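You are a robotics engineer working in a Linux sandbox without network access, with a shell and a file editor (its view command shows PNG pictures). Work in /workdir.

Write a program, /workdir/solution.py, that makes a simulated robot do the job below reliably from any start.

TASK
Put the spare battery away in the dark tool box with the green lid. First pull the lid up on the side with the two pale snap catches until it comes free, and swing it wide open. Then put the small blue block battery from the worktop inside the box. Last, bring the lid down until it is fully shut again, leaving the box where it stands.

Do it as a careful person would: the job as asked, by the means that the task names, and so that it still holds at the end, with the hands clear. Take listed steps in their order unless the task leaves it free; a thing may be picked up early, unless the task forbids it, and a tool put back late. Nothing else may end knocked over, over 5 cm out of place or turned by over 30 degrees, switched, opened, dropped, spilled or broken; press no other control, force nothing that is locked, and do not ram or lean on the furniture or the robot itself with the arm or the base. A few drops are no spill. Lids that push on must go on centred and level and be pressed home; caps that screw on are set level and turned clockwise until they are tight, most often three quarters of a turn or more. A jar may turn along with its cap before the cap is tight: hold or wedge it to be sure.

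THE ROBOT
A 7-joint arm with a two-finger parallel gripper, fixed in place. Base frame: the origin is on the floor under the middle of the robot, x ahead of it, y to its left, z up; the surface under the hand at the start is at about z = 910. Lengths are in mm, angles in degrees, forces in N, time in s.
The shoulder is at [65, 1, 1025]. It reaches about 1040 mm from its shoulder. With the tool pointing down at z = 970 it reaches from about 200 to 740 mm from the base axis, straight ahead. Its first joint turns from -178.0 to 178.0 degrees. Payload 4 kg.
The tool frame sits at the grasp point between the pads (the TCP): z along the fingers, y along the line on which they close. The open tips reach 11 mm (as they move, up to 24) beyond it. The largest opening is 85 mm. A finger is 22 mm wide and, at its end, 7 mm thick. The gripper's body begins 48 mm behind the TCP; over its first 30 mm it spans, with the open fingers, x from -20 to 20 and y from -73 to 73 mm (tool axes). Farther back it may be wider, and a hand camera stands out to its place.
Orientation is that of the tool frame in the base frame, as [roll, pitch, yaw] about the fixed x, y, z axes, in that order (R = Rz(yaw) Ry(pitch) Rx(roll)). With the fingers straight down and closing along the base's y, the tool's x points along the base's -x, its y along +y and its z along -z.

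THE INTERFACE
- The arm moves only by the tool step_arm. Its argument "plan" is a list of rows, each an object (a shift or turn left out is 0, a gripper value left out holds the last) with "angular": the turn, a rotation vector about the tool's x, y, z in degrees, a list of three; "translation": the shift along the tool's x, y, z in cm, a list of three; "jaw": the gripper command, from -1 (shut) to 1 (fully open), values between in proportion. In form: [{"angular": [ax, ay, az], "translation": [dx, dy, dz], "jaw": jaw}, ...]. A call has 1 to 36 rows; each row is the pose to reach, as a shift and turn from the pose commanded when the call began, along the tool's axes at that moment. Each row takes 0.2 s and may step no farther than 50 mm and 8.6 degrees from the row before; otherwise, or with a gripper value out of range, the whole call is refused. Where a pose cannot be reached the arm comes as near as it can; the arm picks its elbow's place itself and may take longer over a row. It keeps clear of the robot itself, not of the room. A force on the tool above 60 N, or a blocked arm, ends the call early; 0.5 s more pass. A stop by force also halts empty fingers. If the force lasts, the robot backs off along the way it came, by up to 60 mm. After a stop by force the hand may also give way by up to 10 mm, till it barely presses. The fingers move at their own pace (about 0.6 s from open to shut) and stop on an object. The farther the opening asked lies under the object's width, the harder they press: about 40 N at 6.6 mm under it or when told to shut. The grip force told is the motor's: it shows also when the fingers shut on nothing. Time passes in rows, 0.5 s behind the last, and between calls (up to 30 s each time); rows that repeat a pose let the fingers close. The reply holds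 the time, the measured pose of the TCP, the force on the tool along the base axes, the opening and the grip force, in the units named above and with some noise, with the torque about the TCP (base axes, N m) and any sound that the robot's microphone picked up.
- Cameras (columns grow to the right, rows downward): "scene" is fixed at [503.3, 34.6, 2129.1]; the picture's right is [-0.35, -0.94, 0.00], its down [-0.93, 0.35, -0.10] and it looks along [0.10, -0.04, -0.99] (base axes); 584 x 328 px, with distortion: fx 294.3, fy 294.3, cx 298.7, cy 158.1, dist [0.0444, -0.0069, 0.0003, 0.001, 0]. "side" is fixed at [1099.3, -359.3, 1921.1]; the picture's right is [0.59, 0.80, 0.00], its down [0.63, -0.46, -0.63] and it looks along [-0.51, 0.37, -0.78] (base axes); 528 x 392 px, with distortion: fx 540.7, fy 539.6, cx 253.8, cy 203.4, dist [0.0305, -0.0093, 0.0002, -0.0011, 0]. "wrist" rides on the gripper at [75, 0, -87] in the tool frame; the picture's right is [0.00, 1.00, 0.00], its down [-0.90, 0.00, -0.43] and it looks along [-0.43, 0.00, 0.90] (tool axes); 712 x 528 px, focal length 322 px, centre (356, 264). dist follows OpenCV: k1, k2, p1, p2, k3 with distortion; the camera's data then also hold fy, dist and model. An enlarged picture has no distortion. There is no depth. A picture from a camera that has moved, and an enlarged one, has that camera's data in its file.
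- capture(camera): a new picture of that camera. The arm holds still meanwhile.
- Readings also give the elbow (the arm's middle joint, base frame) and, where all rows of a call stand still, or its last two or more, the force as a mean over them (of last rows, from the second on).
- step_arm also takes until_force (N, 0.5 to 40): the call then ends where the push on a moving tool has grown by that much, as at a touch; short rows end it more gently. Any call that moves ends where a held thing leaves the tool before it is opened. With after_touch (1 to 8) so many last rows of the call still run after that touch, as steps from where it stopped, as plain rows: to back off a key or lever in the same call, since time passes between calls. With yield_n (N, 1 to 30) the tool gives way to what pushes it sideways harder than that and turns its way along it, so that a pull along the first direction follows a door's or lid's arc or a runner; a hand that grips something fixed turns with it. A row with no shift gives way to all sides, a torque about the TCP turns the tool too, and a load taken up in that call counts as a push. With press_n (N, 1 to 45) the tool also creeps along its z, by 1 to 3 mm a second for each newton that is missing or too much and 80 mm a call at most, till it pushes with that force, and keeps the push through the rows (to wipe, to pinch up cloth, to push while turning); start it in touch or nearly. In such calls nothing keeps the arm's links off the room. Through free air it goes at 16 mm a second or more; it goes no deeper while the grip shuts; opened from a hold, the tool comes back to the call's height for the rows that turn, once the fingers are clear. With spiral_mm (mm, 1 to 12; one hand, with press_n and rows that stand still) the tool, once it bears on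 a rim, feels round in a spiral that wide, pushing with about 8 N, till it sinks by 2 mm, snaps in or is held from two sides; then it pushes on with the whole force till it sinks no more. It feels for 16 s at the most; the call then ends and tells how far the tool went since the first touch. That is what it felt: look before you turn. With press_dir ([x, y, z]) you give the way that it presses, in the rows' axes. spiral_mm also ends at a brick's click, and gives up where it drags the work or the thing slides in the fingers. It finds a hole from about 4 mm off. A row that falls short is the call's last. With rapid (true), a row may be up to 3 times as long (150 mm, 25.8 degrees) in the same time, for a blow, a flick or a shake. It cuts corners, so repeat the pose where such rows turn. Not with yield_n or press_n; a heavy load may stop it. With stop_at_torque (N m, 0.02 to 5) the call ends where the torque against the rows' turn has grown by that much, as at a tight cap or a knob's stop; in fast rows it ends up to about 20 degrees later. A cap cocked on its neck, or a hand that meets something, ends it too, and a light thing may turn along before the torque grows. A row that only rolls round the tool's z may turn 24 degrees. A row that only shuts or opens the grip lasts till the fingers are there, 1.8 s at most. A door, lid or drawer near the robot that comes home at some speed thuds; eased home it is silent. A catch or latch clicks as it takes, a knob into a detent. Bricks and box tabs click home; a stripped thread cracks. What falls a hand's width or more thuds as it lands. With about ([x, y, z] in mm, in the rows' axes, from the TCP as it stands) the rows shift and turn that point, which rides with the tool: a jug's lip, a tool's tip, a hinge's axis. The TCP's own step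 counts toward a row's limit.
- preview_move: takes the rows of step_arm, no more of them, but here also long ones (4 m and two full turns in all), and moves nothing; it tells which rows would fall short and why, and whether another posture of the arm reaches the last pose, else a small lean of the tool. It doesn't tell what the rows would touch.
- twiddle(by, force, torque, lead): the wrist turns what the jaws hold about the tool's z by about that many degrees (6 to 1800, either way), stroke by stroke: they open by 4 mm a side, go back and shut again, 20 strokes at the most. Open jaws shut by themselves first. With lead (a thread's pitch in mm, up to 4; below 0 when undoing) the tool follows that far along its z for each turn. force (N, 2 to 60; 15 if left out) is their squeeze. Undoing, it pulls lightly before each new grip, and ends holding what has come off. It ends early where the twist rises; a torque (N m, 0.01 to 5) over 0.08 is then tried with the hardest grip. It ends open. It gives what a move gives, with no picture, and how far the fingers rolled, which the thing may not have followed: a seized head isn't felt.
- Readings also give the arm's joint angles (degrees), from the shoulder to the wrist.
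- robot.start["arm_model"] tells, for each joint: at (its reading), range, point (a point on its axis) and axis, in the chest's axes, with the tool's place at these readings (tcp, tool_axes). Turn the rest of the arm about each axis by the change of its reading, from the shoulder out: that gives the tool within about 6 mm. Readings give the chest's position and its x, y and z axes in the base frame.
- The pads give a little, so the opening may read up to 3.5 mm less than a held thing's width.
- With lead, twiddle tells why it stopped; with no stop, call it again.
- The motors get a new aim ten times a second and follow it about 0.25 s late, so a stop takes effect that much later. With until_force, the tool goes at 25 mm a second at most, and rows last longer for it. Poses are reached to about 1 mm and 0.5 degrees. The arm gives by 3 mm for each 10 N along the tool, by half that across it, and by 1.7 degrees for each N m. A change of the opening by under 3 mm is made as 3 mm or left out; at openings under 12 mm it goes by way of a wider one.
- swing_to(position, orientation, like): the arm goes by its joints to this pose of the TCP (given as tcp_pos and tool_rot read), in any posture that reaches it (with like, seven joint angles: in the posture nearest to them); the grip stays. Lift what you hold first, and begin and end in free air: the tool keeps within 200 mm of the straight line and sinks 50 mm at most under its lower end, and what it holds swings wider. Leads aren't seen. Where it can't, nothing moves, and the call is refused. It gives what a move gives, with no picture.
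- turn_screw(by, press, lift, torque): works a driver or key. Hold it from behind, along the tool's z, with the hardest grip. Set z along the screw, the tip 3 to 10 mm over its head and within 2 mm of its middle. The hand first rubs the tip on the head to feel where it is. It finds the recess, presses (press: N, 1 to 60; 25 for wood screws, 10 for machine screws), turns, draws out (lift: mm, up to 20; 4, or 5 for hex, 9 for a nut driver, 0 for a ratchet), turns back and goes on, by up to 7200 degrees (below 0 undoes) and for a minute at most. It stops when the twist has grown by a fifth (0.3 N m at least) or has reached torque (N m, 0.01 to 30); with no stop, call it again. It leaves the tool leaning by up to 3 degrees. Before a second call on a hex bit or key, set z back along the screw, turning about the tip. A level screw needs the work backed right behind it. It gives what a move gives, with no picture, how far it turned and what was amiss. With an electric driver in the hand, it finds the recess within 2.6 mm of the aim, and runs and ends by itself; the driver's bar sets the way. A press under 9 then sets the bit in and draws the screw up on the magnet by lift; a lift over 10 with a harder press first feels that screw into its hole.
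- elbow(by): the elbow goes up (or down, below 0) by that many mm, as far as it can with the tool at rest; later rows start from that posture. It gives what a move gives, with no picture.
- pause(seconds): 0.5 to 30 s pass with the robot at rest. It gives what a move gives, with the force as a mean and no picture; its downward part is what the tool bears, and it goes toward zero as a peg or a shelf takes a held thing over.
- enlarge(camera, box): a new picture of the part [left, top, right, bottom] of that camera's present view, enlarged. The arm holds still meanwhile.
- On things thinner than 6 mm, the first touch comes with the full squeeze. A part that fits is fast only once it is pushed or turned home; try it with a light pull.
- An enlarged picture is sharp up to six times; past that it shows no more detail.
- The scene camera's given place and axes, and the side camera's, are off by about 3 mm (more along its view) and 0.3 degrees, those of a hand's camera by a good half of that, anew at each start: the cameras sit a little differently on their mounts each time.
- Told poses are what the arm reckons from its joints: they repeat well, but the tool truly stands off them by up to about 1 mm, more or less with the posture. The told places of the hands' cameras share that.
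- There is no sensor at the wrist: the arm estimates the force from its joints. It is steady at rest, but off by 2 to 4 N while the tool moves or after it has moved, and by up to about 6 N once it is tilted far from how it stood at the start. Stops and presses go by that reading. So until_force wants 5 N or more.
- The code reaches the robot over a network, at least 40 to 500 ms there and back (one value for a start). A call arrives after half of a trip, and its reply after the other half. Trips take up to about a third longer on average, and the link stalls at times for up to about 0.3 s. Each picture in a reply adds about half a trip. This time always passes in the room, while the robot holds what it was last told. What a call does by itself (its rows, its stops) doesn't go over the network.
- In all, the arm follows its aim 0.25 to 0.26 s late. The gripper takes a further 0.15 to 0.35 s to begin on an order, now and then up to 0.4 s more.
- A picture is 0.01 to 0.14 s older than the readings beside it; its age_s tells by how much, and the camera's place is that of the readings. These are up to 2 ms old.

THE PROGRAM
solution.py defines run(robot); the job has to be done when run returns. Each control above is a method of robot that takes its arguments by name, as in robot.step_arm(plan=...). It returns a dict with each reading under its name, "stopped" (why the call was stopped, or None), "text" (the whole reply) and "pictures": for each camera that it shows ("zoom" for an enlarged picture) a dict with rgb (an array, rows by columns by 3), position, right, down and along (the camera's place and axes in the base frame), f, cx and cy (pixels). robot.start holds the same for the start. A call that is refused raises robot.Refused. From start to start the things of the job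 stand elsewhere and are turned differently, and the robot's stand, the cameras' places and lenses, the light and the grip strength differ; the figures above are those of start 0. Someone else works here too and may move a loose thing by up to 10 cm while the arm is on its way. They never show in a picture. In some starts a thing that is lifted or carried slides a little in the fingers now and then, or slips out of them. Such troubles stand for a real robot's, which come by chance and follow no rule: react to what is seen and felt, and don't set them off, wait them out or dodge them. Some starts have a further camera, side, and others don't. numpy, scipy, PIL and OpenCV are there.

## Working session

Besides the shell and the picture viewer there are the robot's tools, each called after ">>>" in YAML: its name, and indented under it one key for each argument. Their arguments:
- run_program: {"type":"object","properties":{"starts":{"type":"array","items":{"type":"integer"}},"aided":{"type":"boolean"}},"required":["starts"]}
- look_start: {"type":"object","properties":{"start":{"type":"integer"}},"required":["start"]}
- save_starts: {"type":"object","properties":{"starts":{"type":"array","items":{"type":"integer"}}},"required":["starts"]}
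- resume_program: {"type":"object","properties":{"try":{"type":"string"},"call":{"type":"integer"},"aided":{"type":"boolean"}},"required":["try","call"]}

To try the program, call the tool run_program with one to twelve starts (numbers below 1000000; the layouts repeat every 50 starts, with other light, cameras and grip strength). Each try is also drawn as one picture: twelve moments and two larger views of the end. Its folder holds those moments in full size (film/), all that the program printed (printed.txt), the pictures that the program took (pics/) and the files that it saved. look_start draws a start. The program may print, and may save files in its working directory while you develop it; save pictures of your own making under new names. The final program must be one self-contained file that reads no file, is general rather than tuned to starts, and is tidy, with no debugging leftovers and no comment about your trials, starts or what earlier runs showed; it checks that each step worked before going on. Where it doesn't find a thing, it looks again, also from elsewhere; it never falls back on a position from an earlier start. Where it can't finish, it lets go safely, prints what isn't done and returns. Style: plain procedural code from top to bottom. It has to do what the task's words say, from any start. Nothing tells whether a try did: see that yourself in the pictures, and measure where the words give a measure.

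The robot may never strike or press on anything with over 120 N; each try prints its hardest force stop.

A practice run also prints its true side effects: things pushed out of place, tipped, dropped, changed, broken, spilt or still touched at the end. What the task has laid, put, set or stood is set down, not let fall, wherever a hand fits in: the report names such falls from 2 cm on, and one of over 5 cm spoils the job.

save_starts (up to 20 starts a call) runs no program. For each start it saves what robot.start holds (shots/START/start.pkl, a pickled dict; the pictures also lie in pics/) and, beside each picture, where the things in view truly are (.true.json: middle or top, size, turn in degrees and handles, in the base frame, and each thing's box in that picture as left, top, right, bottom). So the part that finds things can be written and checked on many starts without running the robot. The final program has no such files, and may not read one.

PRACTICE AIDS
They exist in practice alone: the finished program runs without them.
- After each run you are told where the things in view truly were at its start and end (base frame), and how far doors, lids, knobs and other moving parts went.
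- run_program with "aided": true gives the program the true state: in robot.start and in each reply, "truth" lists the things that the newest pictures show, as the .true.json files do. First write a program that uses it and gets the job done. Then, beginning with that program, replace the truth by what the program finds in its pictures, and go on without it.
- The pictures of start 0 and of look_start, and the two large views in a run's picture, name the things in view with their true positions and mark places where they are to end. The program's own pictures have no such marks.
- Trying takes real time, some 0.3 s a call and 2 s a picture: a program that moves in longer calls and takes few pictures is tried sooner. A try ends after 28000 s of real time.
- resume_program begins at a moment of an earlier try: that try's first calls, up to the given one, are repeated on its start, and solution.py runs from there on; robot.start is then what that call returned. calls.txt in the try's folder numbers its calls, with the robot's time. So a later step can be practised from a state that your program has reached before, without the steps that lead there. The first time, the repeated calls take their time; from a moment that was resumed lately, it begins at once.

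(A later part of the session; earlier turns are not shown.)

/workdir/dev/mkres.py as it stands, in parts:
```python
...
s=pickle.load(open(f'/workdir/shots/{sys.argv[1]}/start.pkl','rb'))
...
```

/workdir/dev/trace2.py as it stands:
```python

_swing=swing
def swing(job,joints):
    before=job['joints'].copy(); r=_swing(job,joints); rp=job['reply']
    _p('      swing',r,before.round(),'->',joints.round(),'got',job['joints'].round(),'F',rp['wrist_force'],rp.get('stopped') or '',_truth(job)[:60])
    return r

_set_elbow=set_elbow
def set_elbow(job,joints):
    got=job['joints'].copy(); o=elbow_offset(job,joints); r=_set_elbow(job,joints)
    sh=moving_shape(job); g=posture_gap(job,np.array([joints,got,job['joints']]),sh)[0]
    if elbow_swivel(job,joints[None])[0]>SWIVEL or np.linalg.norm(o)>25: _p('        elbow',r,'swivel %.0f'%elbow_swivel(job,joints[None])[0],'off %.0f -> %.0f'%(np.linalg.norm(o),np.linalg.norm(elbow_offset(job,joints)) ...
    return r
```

```bash
cd /workdir && python3 -c "
from PIL import Image
import json
fs=['076_wrist','082_wrist','091_scene','094_wrist']
o=Image.new('RGB',(1424,1056))
for k,f in enumerate(fs):
    i=Image.open('runs/085_start508/pics/%s.png'%f).convert('RGB')
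    if 'scene' in f: i=i.resize((712,int(712*i.size[1]/i.size[0])),Image.LANCZOS)
    o.paste(i,((k%2)*712,(k//2)*528))
    d=json.load(open('runs/085_start508/pics/%s.json'%f)); print(f,{k:d[k] for k in d if k in('position','along')})
o.save('/tmp/f508.png')
"; cat dev/mkres.py; cat dev/tr.sh; cat dev/trace.py | head -70
```

```text
076_wrist {'position': [623.7, 58.4, 1156.9], 'along': [0.0233, 0.2142, -0.9765]}
082_wrist {'position': [617.7, 54.8, 1121.7], 'along': [0.0243, -0.0355, -0.9991]}
091_scene {'position': [574.5, -168.1, 2035.1], 'along': [0.0162, 0.0051, -0.9999]}
094_wrist {'position': [622.9, 61.8, 1137.1], 'along': [-0.2411, 0.0372, -0.9698]}
"""usage: mkres.py start 'box' 'roll' ; builds a traced solution that begins at stow_battery"""
import sys,glob,pickle,numpy as np
s=pickle.load(open(f'/workdir/shots/{sys.argv[1]}/start.pkl','rb'))
keep={k:s[k] for k in ('arm_model','chest axes','chest position')}
src=''.join(open(f).read() for f in sorted(glob.glob('/workdir/src/*.py')))+open('/workdir/dev/trace.py').read()+open('/workdir/dev/trace2.py').read()
src+=f'''
_ra=read_arm
def read_arm(start): return _ra({keep!r})
def do_job(job):
    job['box']=np.array({sys.argv[2]},float); job['roll']=np.array({sys.argv[3]},float); job['fits']=[job['box'].copy()]
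    job['dice']=np.random.default_rng({sys.argv[4] if len(sys.argv)>4 else 0})
    undone=stow_battery(job)
    if undone: return undone
    return None if work_lid(job, shut=True) else "lid not shut"
'''
open('/workdir/solution.py','w').write(src)
#!/bin/bash
# brief view of traces
for d in "$@"; do echo "== $d"; grep -E 'swing_lid|plan_lid|pick_up|lower_and|stopped|reach|heard|left the|see_b.*-> None|travel False|free_spots|moved_box.*-> \[' $d/trace.txt | sed -E 's/; the commanded pose.*//; s/ \[[0-9.]+s\]//; s/, 971.0//; s/\.0\b//g; s/ +/ /g; s/\(<pic> [^)]*\)//; s/^( ?pick_up -> \w+|lower_and_release -> \w+).* bat /\1 /; s/(swing_lid.*) bat .*/\1/; s/plan_lid \( [-0-9.]+\) -> \((\([^)]*\)) \[.*\]/plan \1/; s/stopped in row ([0-9]+): the force on the tool changed.*/touch r\1/; s/the held thing left the tool.*/SLIP/' | cut -c1-${W:-130}; done


# ---- development tracing
import pickle,time as _t
np.set_printoptions(precision=1,suppress=True,linewidth=200)
_J={}; _LOG=[]; _OUT=open('trace.txt','w')
def _p(*a): print(*a,file=_OUT,flush=True)
def _short(v):
        if 'rgb' in v: return '<pic>'
        if 'robot' in v: return ''
        if 'name' in v: return str(v['name'])
        return '{'+' '.join(f'{k}={_short(x)}' for k,x in v.items())+'}'
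    if isinstance(v,np.ndarray): return str(v) if v.size<=7 else '<arr>'
    if isinstance(v,(list,tuple)): return '('+' '.join(_short(x) for x in v)+')' if len(v)<=4 else f'<{len(v)}>'
    if isinstance(v,(float,np.floating)): return f'{v:.1f}'
    return str(v)
def _truth(job):
    if 'truth' not in job['robot'].start: return ''
    th={t['name']:t for t in job['robot'].capture(camera='scene')['truth']}
    return 'TRUE lid %s box %s %s bat %s'%(th.get('tool box lid',{}).get('now'),th.get('tool box',{}).get('centre'),th.get('tool box',{}).get('yaw'),[th.get('new battery',{}).get(k) for k in('centre','yaw','tilt')])
_depth=[0]
def _wrap(name,tr=False,args=True):
    f=globals()[name]
    def g(*a,**k):
        t=_t.process_time(); _depth[0]+=1
        try: r=f(*a,**k)
        finally: _depth[0]-=1
        job=a[0] if isinstance(a[0],dict) and 'robot' in a[0] else None
        _p(' '*_depth[0]+name,_short(a) if args else '','->',_short(r),f'[{_t.process_time()-t:.1f}s]',('box %s'%job['box']+' '+_truth(job)) if tr else '')
        return r
    globals()[name]=g
for _n in 'box_spots see_box see_shut_box see_roll catch_votes moved_box see_battery plan_picking plan_lid plan_swing free_spots hand_angle'.split(): _wrap(_n)
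for _n in 'swing_lid check_box find_battery pick_up lower_and_release work_lid find_catches'.split(): _wrap(_n,True,False)
_travel=travel
def travel(job,goal):
    n=_J.get('n',0); r=_travel(job,goal); _p(' '*_depth[0]+'travel',r,_J['n']-n,'calls',job['pose'][0],goal.round()); return r
_note=note
def note(job,reply,aim=None):
    _note(job,reply,aim); _J['n']=_J.get('n',0)+1; tx=reply.get('text','')
    extra=' | '.join(l for l in tx.split('\n') if l.split(':')[0] not in ('time_s','tcp_pos','tool_rot','wrist_force','ft_torque','width','gripper_force','joint angles','elbow','chest position','chest axes','mean force',"joints allow a turn about the tool's z of") and l.strip())
    if _J['n']>1 and (reply.get('stopped') or extra or reply['gripper_force']>3): _p(' '*_depth[0]+'   . t',reply['time_s'],reply['tcp_pos'],'w',reply['width'],'F',reply['wrist_force'],reply.get('stopped') or '',extra[:200])
_snapshot=snapshot
def snapshot(job,camera='wrist'):
    pic=_snapshot(job,camera); _LOG.append(dict(pic=dict(pic),camera=camera,box=None if job['box'] is None else job['box'].copy(),roll=job['roll'],pose=job['pose'])); _p(' '*_depth[0]+'picture',len(_LOG)-1,camera); return pic
_run=run
def run(robot):
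    try: _run(robot)
    finally: pickle.dump(_LOG,open('out.pkl','wb'))
_sg=span_grip
def span_grip(tilt,flip): return dict(_sg(tilt,flip),name=('span',tilt,flip))
_lg,_hg=lip_grip,handle_grip
def lip_grip(side,slant,dip,flip,shift): return dict(_lg(side,slant,dip,flip,shift),name=(side*slant,dip,flip,shift))
def handle_grip(lean,tilt,flip): return dict(_hg(lean,tilt,flip),name=('handle',lean,tilt,flip))
```

View /tmp/f508.png

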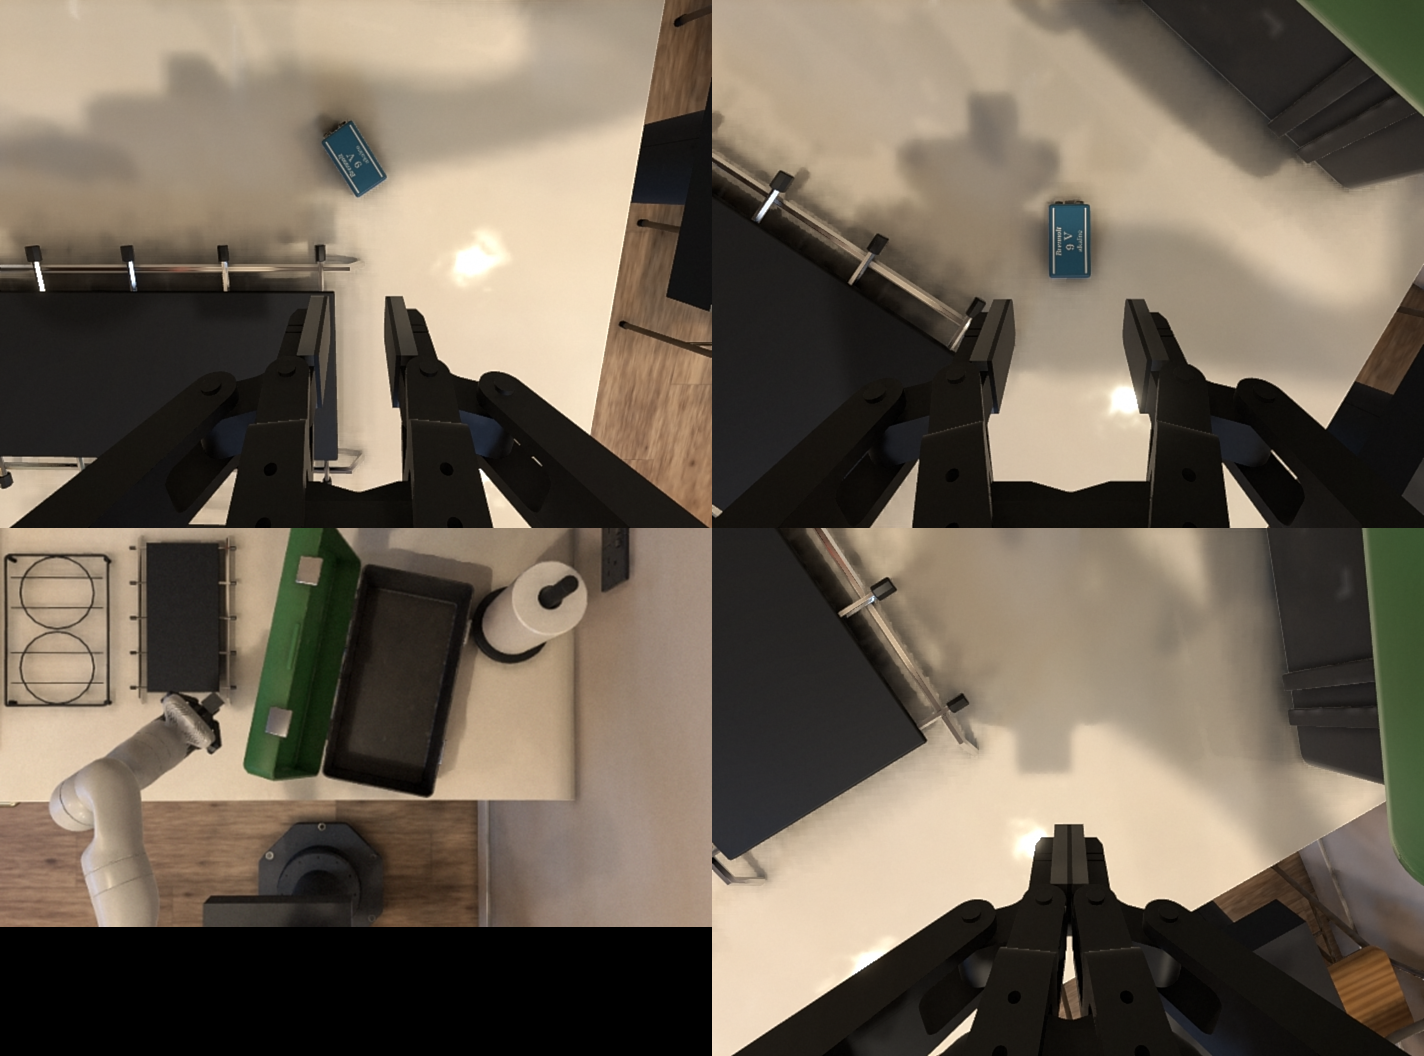

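```bash
cd /workdir && cat > solution.py <<'EOF'
def run(robot):
    print(robot.start["text"])
    for t in robot.start.get("truth", []):
        if "battery" in t["name"]:
            print(t)
EOF
grep -n "^def " solution_v8.py.bak | sed -n 40,120p | cut -c1-70 | tr '\n' ';'
```

```text
379:def tighten(job, route, shape, ends):;405:def in_stages(route):;410:def find_route(job, goal):;426:def elbow_offset(job, joints):;431:def set_elbow(job, joints):;439:def creep(job, joints):;448:def swing(job, joints):;464:def travel(job, goal):;478:def plan_look(job, points, distance, side):;506:def look(job, points, distance, side):;515:def snapshot(job, camera="wrist"):;522:def project(picture, points):;533:def at_height(picture, pixels, height):;542:def colours(picture):;552:def unhidden(picture, pixels):;558:def patches(mask, least):;564:def hull_sides(corners):;571:def beyond_hull(pixels, corners):;577:def sample(image, pixels):;583:def sharp_edge(picture, outline):;599:def lid_outline(picture, share):;614:def lid_shape():;623:def on_lid(box, points):;628:def lid_views(pictures, share):;633:def fit_box(views, guess, known=None):;659:def see_shut_box(pictures):;670:def see_box(picture, known):;680:def moved_box(picture, box):;701:def catch_votes(picture, box):;719:def roll_likeness(picture, places):;734:def see_roll(pictures):;743:def spot_battery(job, picture):;759:def battery_corners(battery):;764:def see_battery(job, picture):;802:def dark(picture, points):;809:def lip_grip(side, slant, dip, flip, shift):;827:def span_grip(tilt, flip):;836:def handle_grip(lean, tilt, flip):;847:def lid_grips():;860:def grip_pose(box, grip, angle, out=0.0):;866:def widest_angle(job):;873:def plan_swing(job, start, end):;895:def battery_grasp(section, bearing, pitch, skew=0, play=18, slide=;905:def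 battery_pose(foot, height, width, bearing, pitch, back=0.0):;912:def plan_entry(job, foot, grasp, bearing, back):;923:def rough_ways(job, grasp, spots):;941:def plan_setting_down(job, grasp, spots):;956:def box_spots(job):;967:def crowding(picture, battery, pose, opening):;976:def blocking(job, pose, opening):;982:def rate_grasps(job, battery, picture, grasps):;995:def plan_picking(job, battery, picture, spots):;1019:def survey(job):;1031:def look_at_box(job, lean):;1047:def find_catches(job):;1060:def check_box(job):;1080:def find_battery(job):;1103:def free_spots(job, battery):;1120:def follow_lid(job, grip, start, end):;1131:def hand_angle(job, grip):;1137:def press_home(job, grip):;1146:def swing_lid(job, grip, joints, end):;1172:def plan_lid(job, end):;1183:def lid_is_open(job):;1187:def note_miss(job, grip):;1195:def work_lid(job, shut):;1215:def lift_inward(job, above):;1233:def pick_up(job, battery, grasp, joints):;1261:def lower_and_release(job, grasp, pose):;1274:def carry_battery(job, battery, plan, spots):;1286:def stow_battery(job):;1322:def let_go(job):;1333:def do_job(job):;1352:def run(robot):;
```

>>> resume_program:
  try: "085_start508"
  call: 69
  aided: true

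```text
start 508: the program ran to its end; ended at 137 s after 0 calls; force stops 0; side effects: battery is still touched; picture: runs/086_start508/film.png
truly, at the start (base frame, mm): tool box lid middle [659.0, -226.0, 1077.0], turned to -0.0 degrees (shut 0.0, open 105.0); new battery middle [631.0, 35.0, 918.0], turned -57.0 degrees; tool box middle [659.0, -225.0, 971.0], turned -12.0 degrees; roasting trivet middle [795.0, 200.0, 922.0], turned -90.0 degrees; cutlery drawer middle [665.0, 279.0, 800.0], slid to 0.0 (shut 0.0, open 430.0)
truly, at the end (base frame, mm): tool box lid middle [694.0, -54.0, 1127.0], turned to 105.0 degrees (shut 0.0, open 105.0); new battery middle [610.0, 66.0, 990.0], turned -57.0 degrees; tool box middle [659.0, -225.0, 971.0], turned -12.0 degrees; roasting trivet middle [795.0, 200.0, 922.0], turned -90.0 degrees; wire trivet middle [770.0, 450.0, 921.0], turned -90.0 degrees
truly, parts that move: tool box lid turns from 0 (shut) to 105 (open) degrees: -0 at the start, -0 to 105 on the way, 105 at the end; cutlery drawer slides from 0 (shut) to 430 (open) mm: 0 at the start, 0 to 0 on the way, 0 at the end; utensil drawer slides from 0 (shut) to 430 (open) mm: 0 at the start, 0 to 0 on the way, 0 at the end; front side wall socket switch turns from 0 (shut) to 16 (open) degrees: 16 at the start, 16 to 16 on the way, 16 at the end; back side wall socket switch turns from 0 (shut) to 16 (open) degrees: 16 at the start, 16 to 16 on the way, 16 at the end
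time_s: 136.9
tcp_pos: [602.9, 76.8, 1010.2]
tool_rot: [-179.8, -27.9, -57.4]
wrist_force: [0.8, 1.0, -0.8]
ft_torque: [-0.06, 0.13, -0.3]
width: 26.0
gripper_force: 31.2
joint angles: [17.7, 30.2, -8.6, 79.8, 34.3, 69.7, -94.3]
elbow: [262.1, 59.0, 1389.1]
joints allow a turn about the tool's z of: [150.0, -290.0]
chest position: [0.2, -0.0, 1024.8]
chest axes: [[1.0, 0.0, 0.0], [0.0, 1.0, 0.0], [0.0, 0.0, 1.0]]
{'name': 'new battery', 'centre': [610.0, 66.0, 990.0], 'size': [49.0, 26.0, 17.0], 'yaw': -57.0, 'tilt': 0, 'foot_top_z': [981.0, 998.0]}
```

>>> resume_program:
  try: "085_start508"
  call: 70
  aided: true

```text
start 508: the program ran to its end; ended at 141 s after 0 calls; force stops 0; side effects: battery on the floor; picture: runs/087_start508/film.png
truly, at the start (base frame, mm): tool box lid middle [659.0, -226.0, 1077.0], turned to -0.0 degrees (shut 0.0, open 105.0); new battery middle [631.0, 35.0, 918.0], turned -57.0 degrees; tool box middle [659.0, -225.0, 971.0], turned -12.0 degrees; roasting trivet middle [795.0, 200.0, 922.0], turned -90.0 degrees; cutlery drawer middle [665.0, 279.0, 800.0], slid to 0.0 (shut 0.0, open 430.0)
truly, at the end (base frame, mm): tool box lid middle [694.0, -54.0, 1127.0], turned to 105.0 degrees (shut 0.0, open 105.0); new battery middle [410.0, 45.0, 911.0], turned -115.0 degrees; tool box middle [659.0, -225.0, 971.0], turned -12.0 degrees; roasting trivet middle [795.0, 200.0, 922.0], turned -90.0 degrees; wire trivet middle [770.0, 450.0, 921.0], turned -90.0 degrees
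truly, parts that move: tool box lid turns from 0 (shut) to 105 (open) degrees: -0 at the start, -0 to 105 on the way, 105 at the end; cutlery drawer slides from 0 (shut) to 430 (open) mm: 0 at the start, 0 to 0 on the way, 0 at the end
time_s: 141.1
tcp_pos: [605.3, 110.5, 1069.6]
tool_rot: [-169.2, -22.5, -53.9]
wrist_force: [-0.8, 1.7, 2.1]
ft_torque: [-0.23, 0.03, 0.03]
width: 0.0
gripper_force: 25.1
joint angles: [16.4, 22.0, -7.6, 80.1, 24.5, 63.7, -83.0]
elbow: [212.1, 39.0, 1415.1]
chest position: [0.1, -0.0, 1024.8]
chest axes: [[1.0, 0.0, 0.0001], [0.0, 1.0, 0.0], [-0.0001, 0.0, 1.0]]
stopped: the held thing left the tool; the commanded pose is now the measured one
{'name': 'new battery', 'centre': [432.0, 49.0, 926.0], 'size': [49.0, 26.0, 17.0], 'yaw': -104.0, 'tilt': 159, 'foot_top_z': [908.0, 943.0]}
```

```bash
cd /workdir && cp solution_v8.py.bak solution.py && md5sum solution.py
```

```text
736152f4626c7b85a68ccd0bd7dfa620  solution.py
```

```bash
cd /workdir && python3 -c "
from PIL import Image, ImageDraw
import glob
ss=[500,501,502,503,504,505,506,507,509]
o=Image.new('RGB',(1440,1500))
for k,s in enumerate(ss):
    fs=sorted(glob.glob('runs/085_start%d/film/*.png'%s))
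    for j,f in enumerate((fs[9],fs[-1])):
        i=Image.open(f).convert('RGB').resize((480,250),Image.LANCZOS)
        ImageDraw.Draw(i).text((6,6),'%d %s'%(s,f.split('_')[-1][:-4]),fill=(255,255,0))
        o.paste(i,((k%3)*480,(k//3)*500+j*250))
o.save('/tmp/ends.png')
"; rm -rf __pycache__; md5sum solution.py runs/08[1-5]_start*/solution.py | awk '{print $1}' | sort | uniq -c; awk 'length>120' solution.py | wc -l; grep -nE "open\(|pickle|truth|import " solution.py; cat runs/08[1-5]_start*/printed.txt | sort | uniq -c; grep -l slipped runs/08[1-5]_start*/printed.txt | wc -l; grep -c handle runs/08[1-5]_start*/printed.txt | grep -v ':0'
```

```text
     51 736152f4626c7b85a68ccd0bd7dfa620
0
6:import itertools
7:import warnings
9:import cv2
10:import numpy as np
11:from scipy.optimize import least_squares
12:from scipy.spatial.transform import Rotation
1183:def lid_is_open(job):
1202:        if (reached == SHUT and job["box"][3] == 0) if shut else lid_is_open(job):
1297:        opened = job if lid_is_open(job) else dict(job, box=np.append(job["box"][:3], widest_angle(job)))
1310:        elif not lid_is_open(job):
     49 Done: the battery is in the tool box and the lid is shut.
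      1 Not done: the battery was not found, and the lid is not shut.
      1 The arm does not reach the box's floor, so the battery was let go a little above it.
     13 The battery slipped out of the fingers.
      9 The lip could not be used, so the lid was moved by its carrying handle.
8
runs/081_start468/printed.txt:2
runs/082_start472/printed.txt:2
runs/083_start484/printed.txt:2
runs/084_start490/printed.txt:1
runs/084_start497/printed.txt:2
```

View /tmp/ends.png

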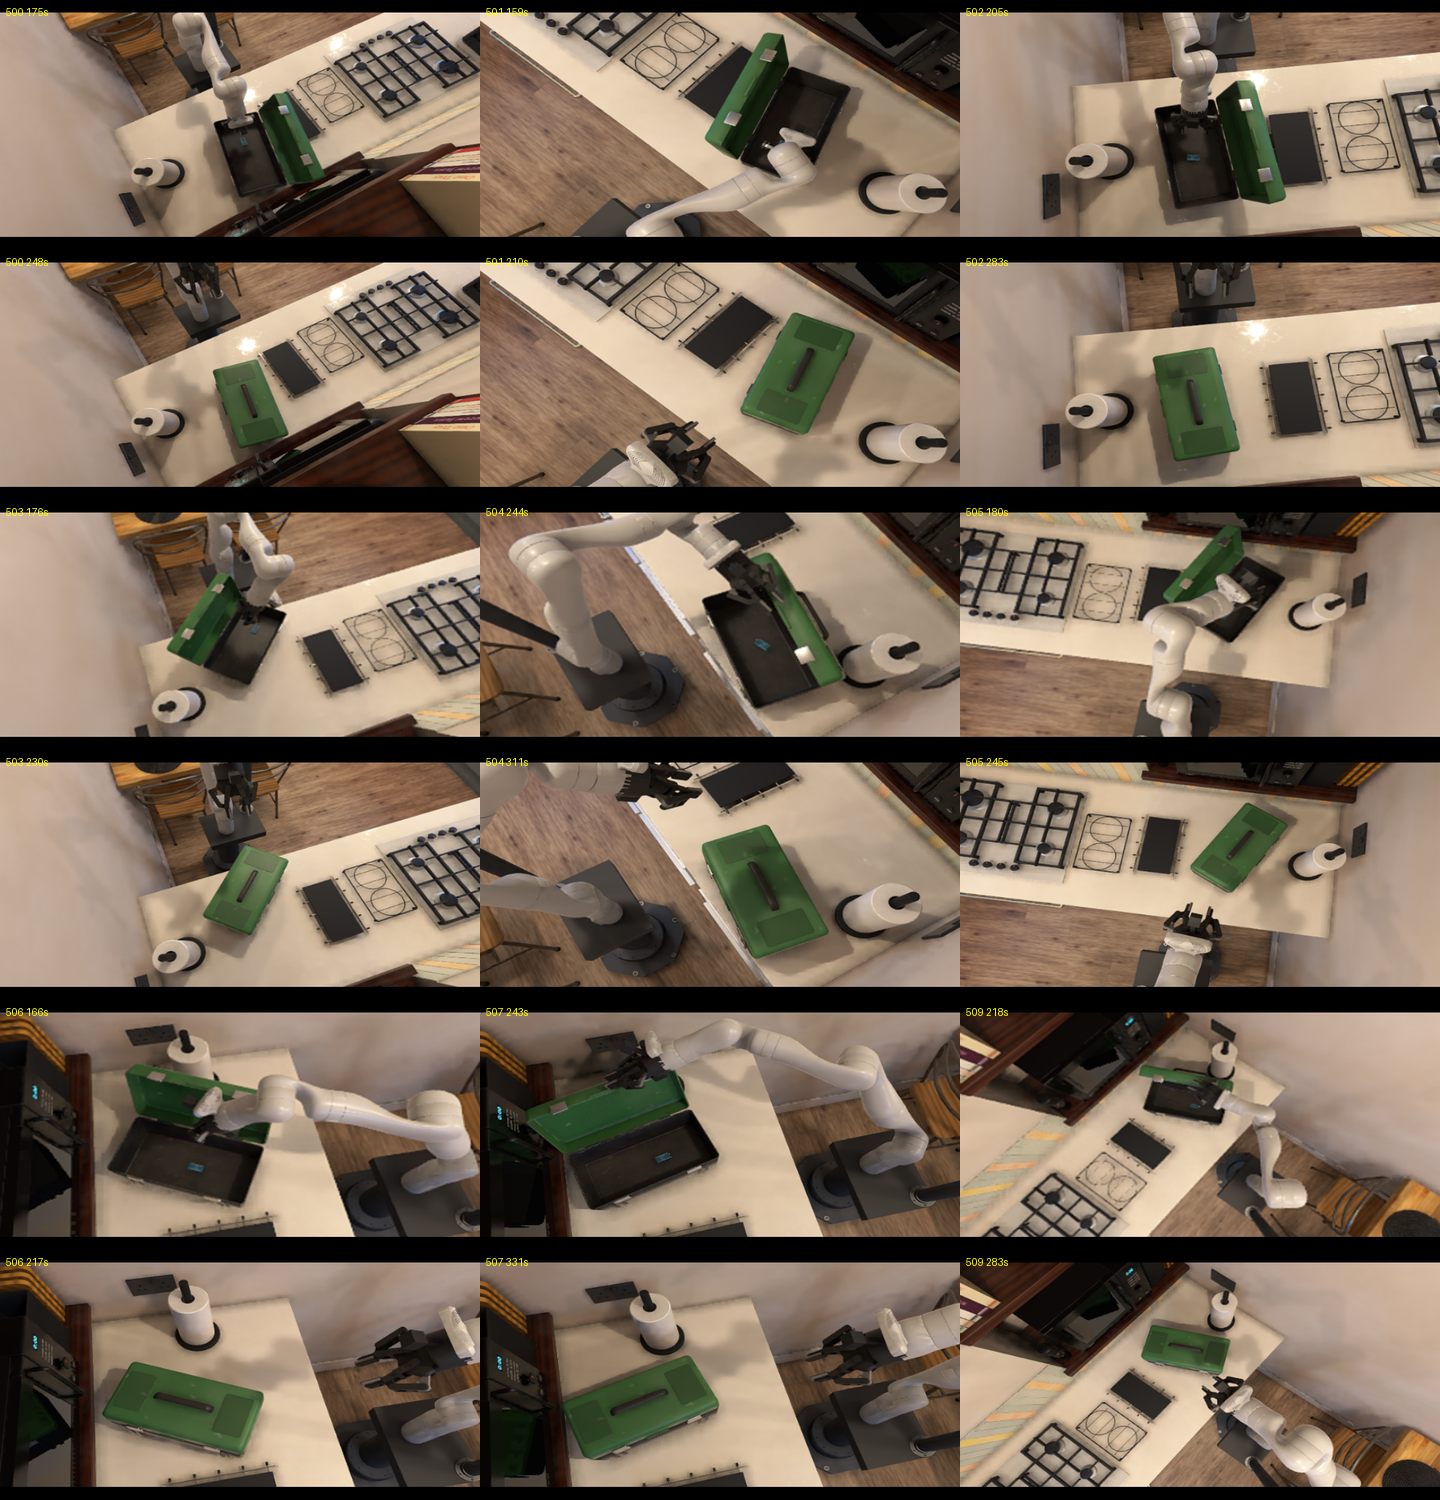

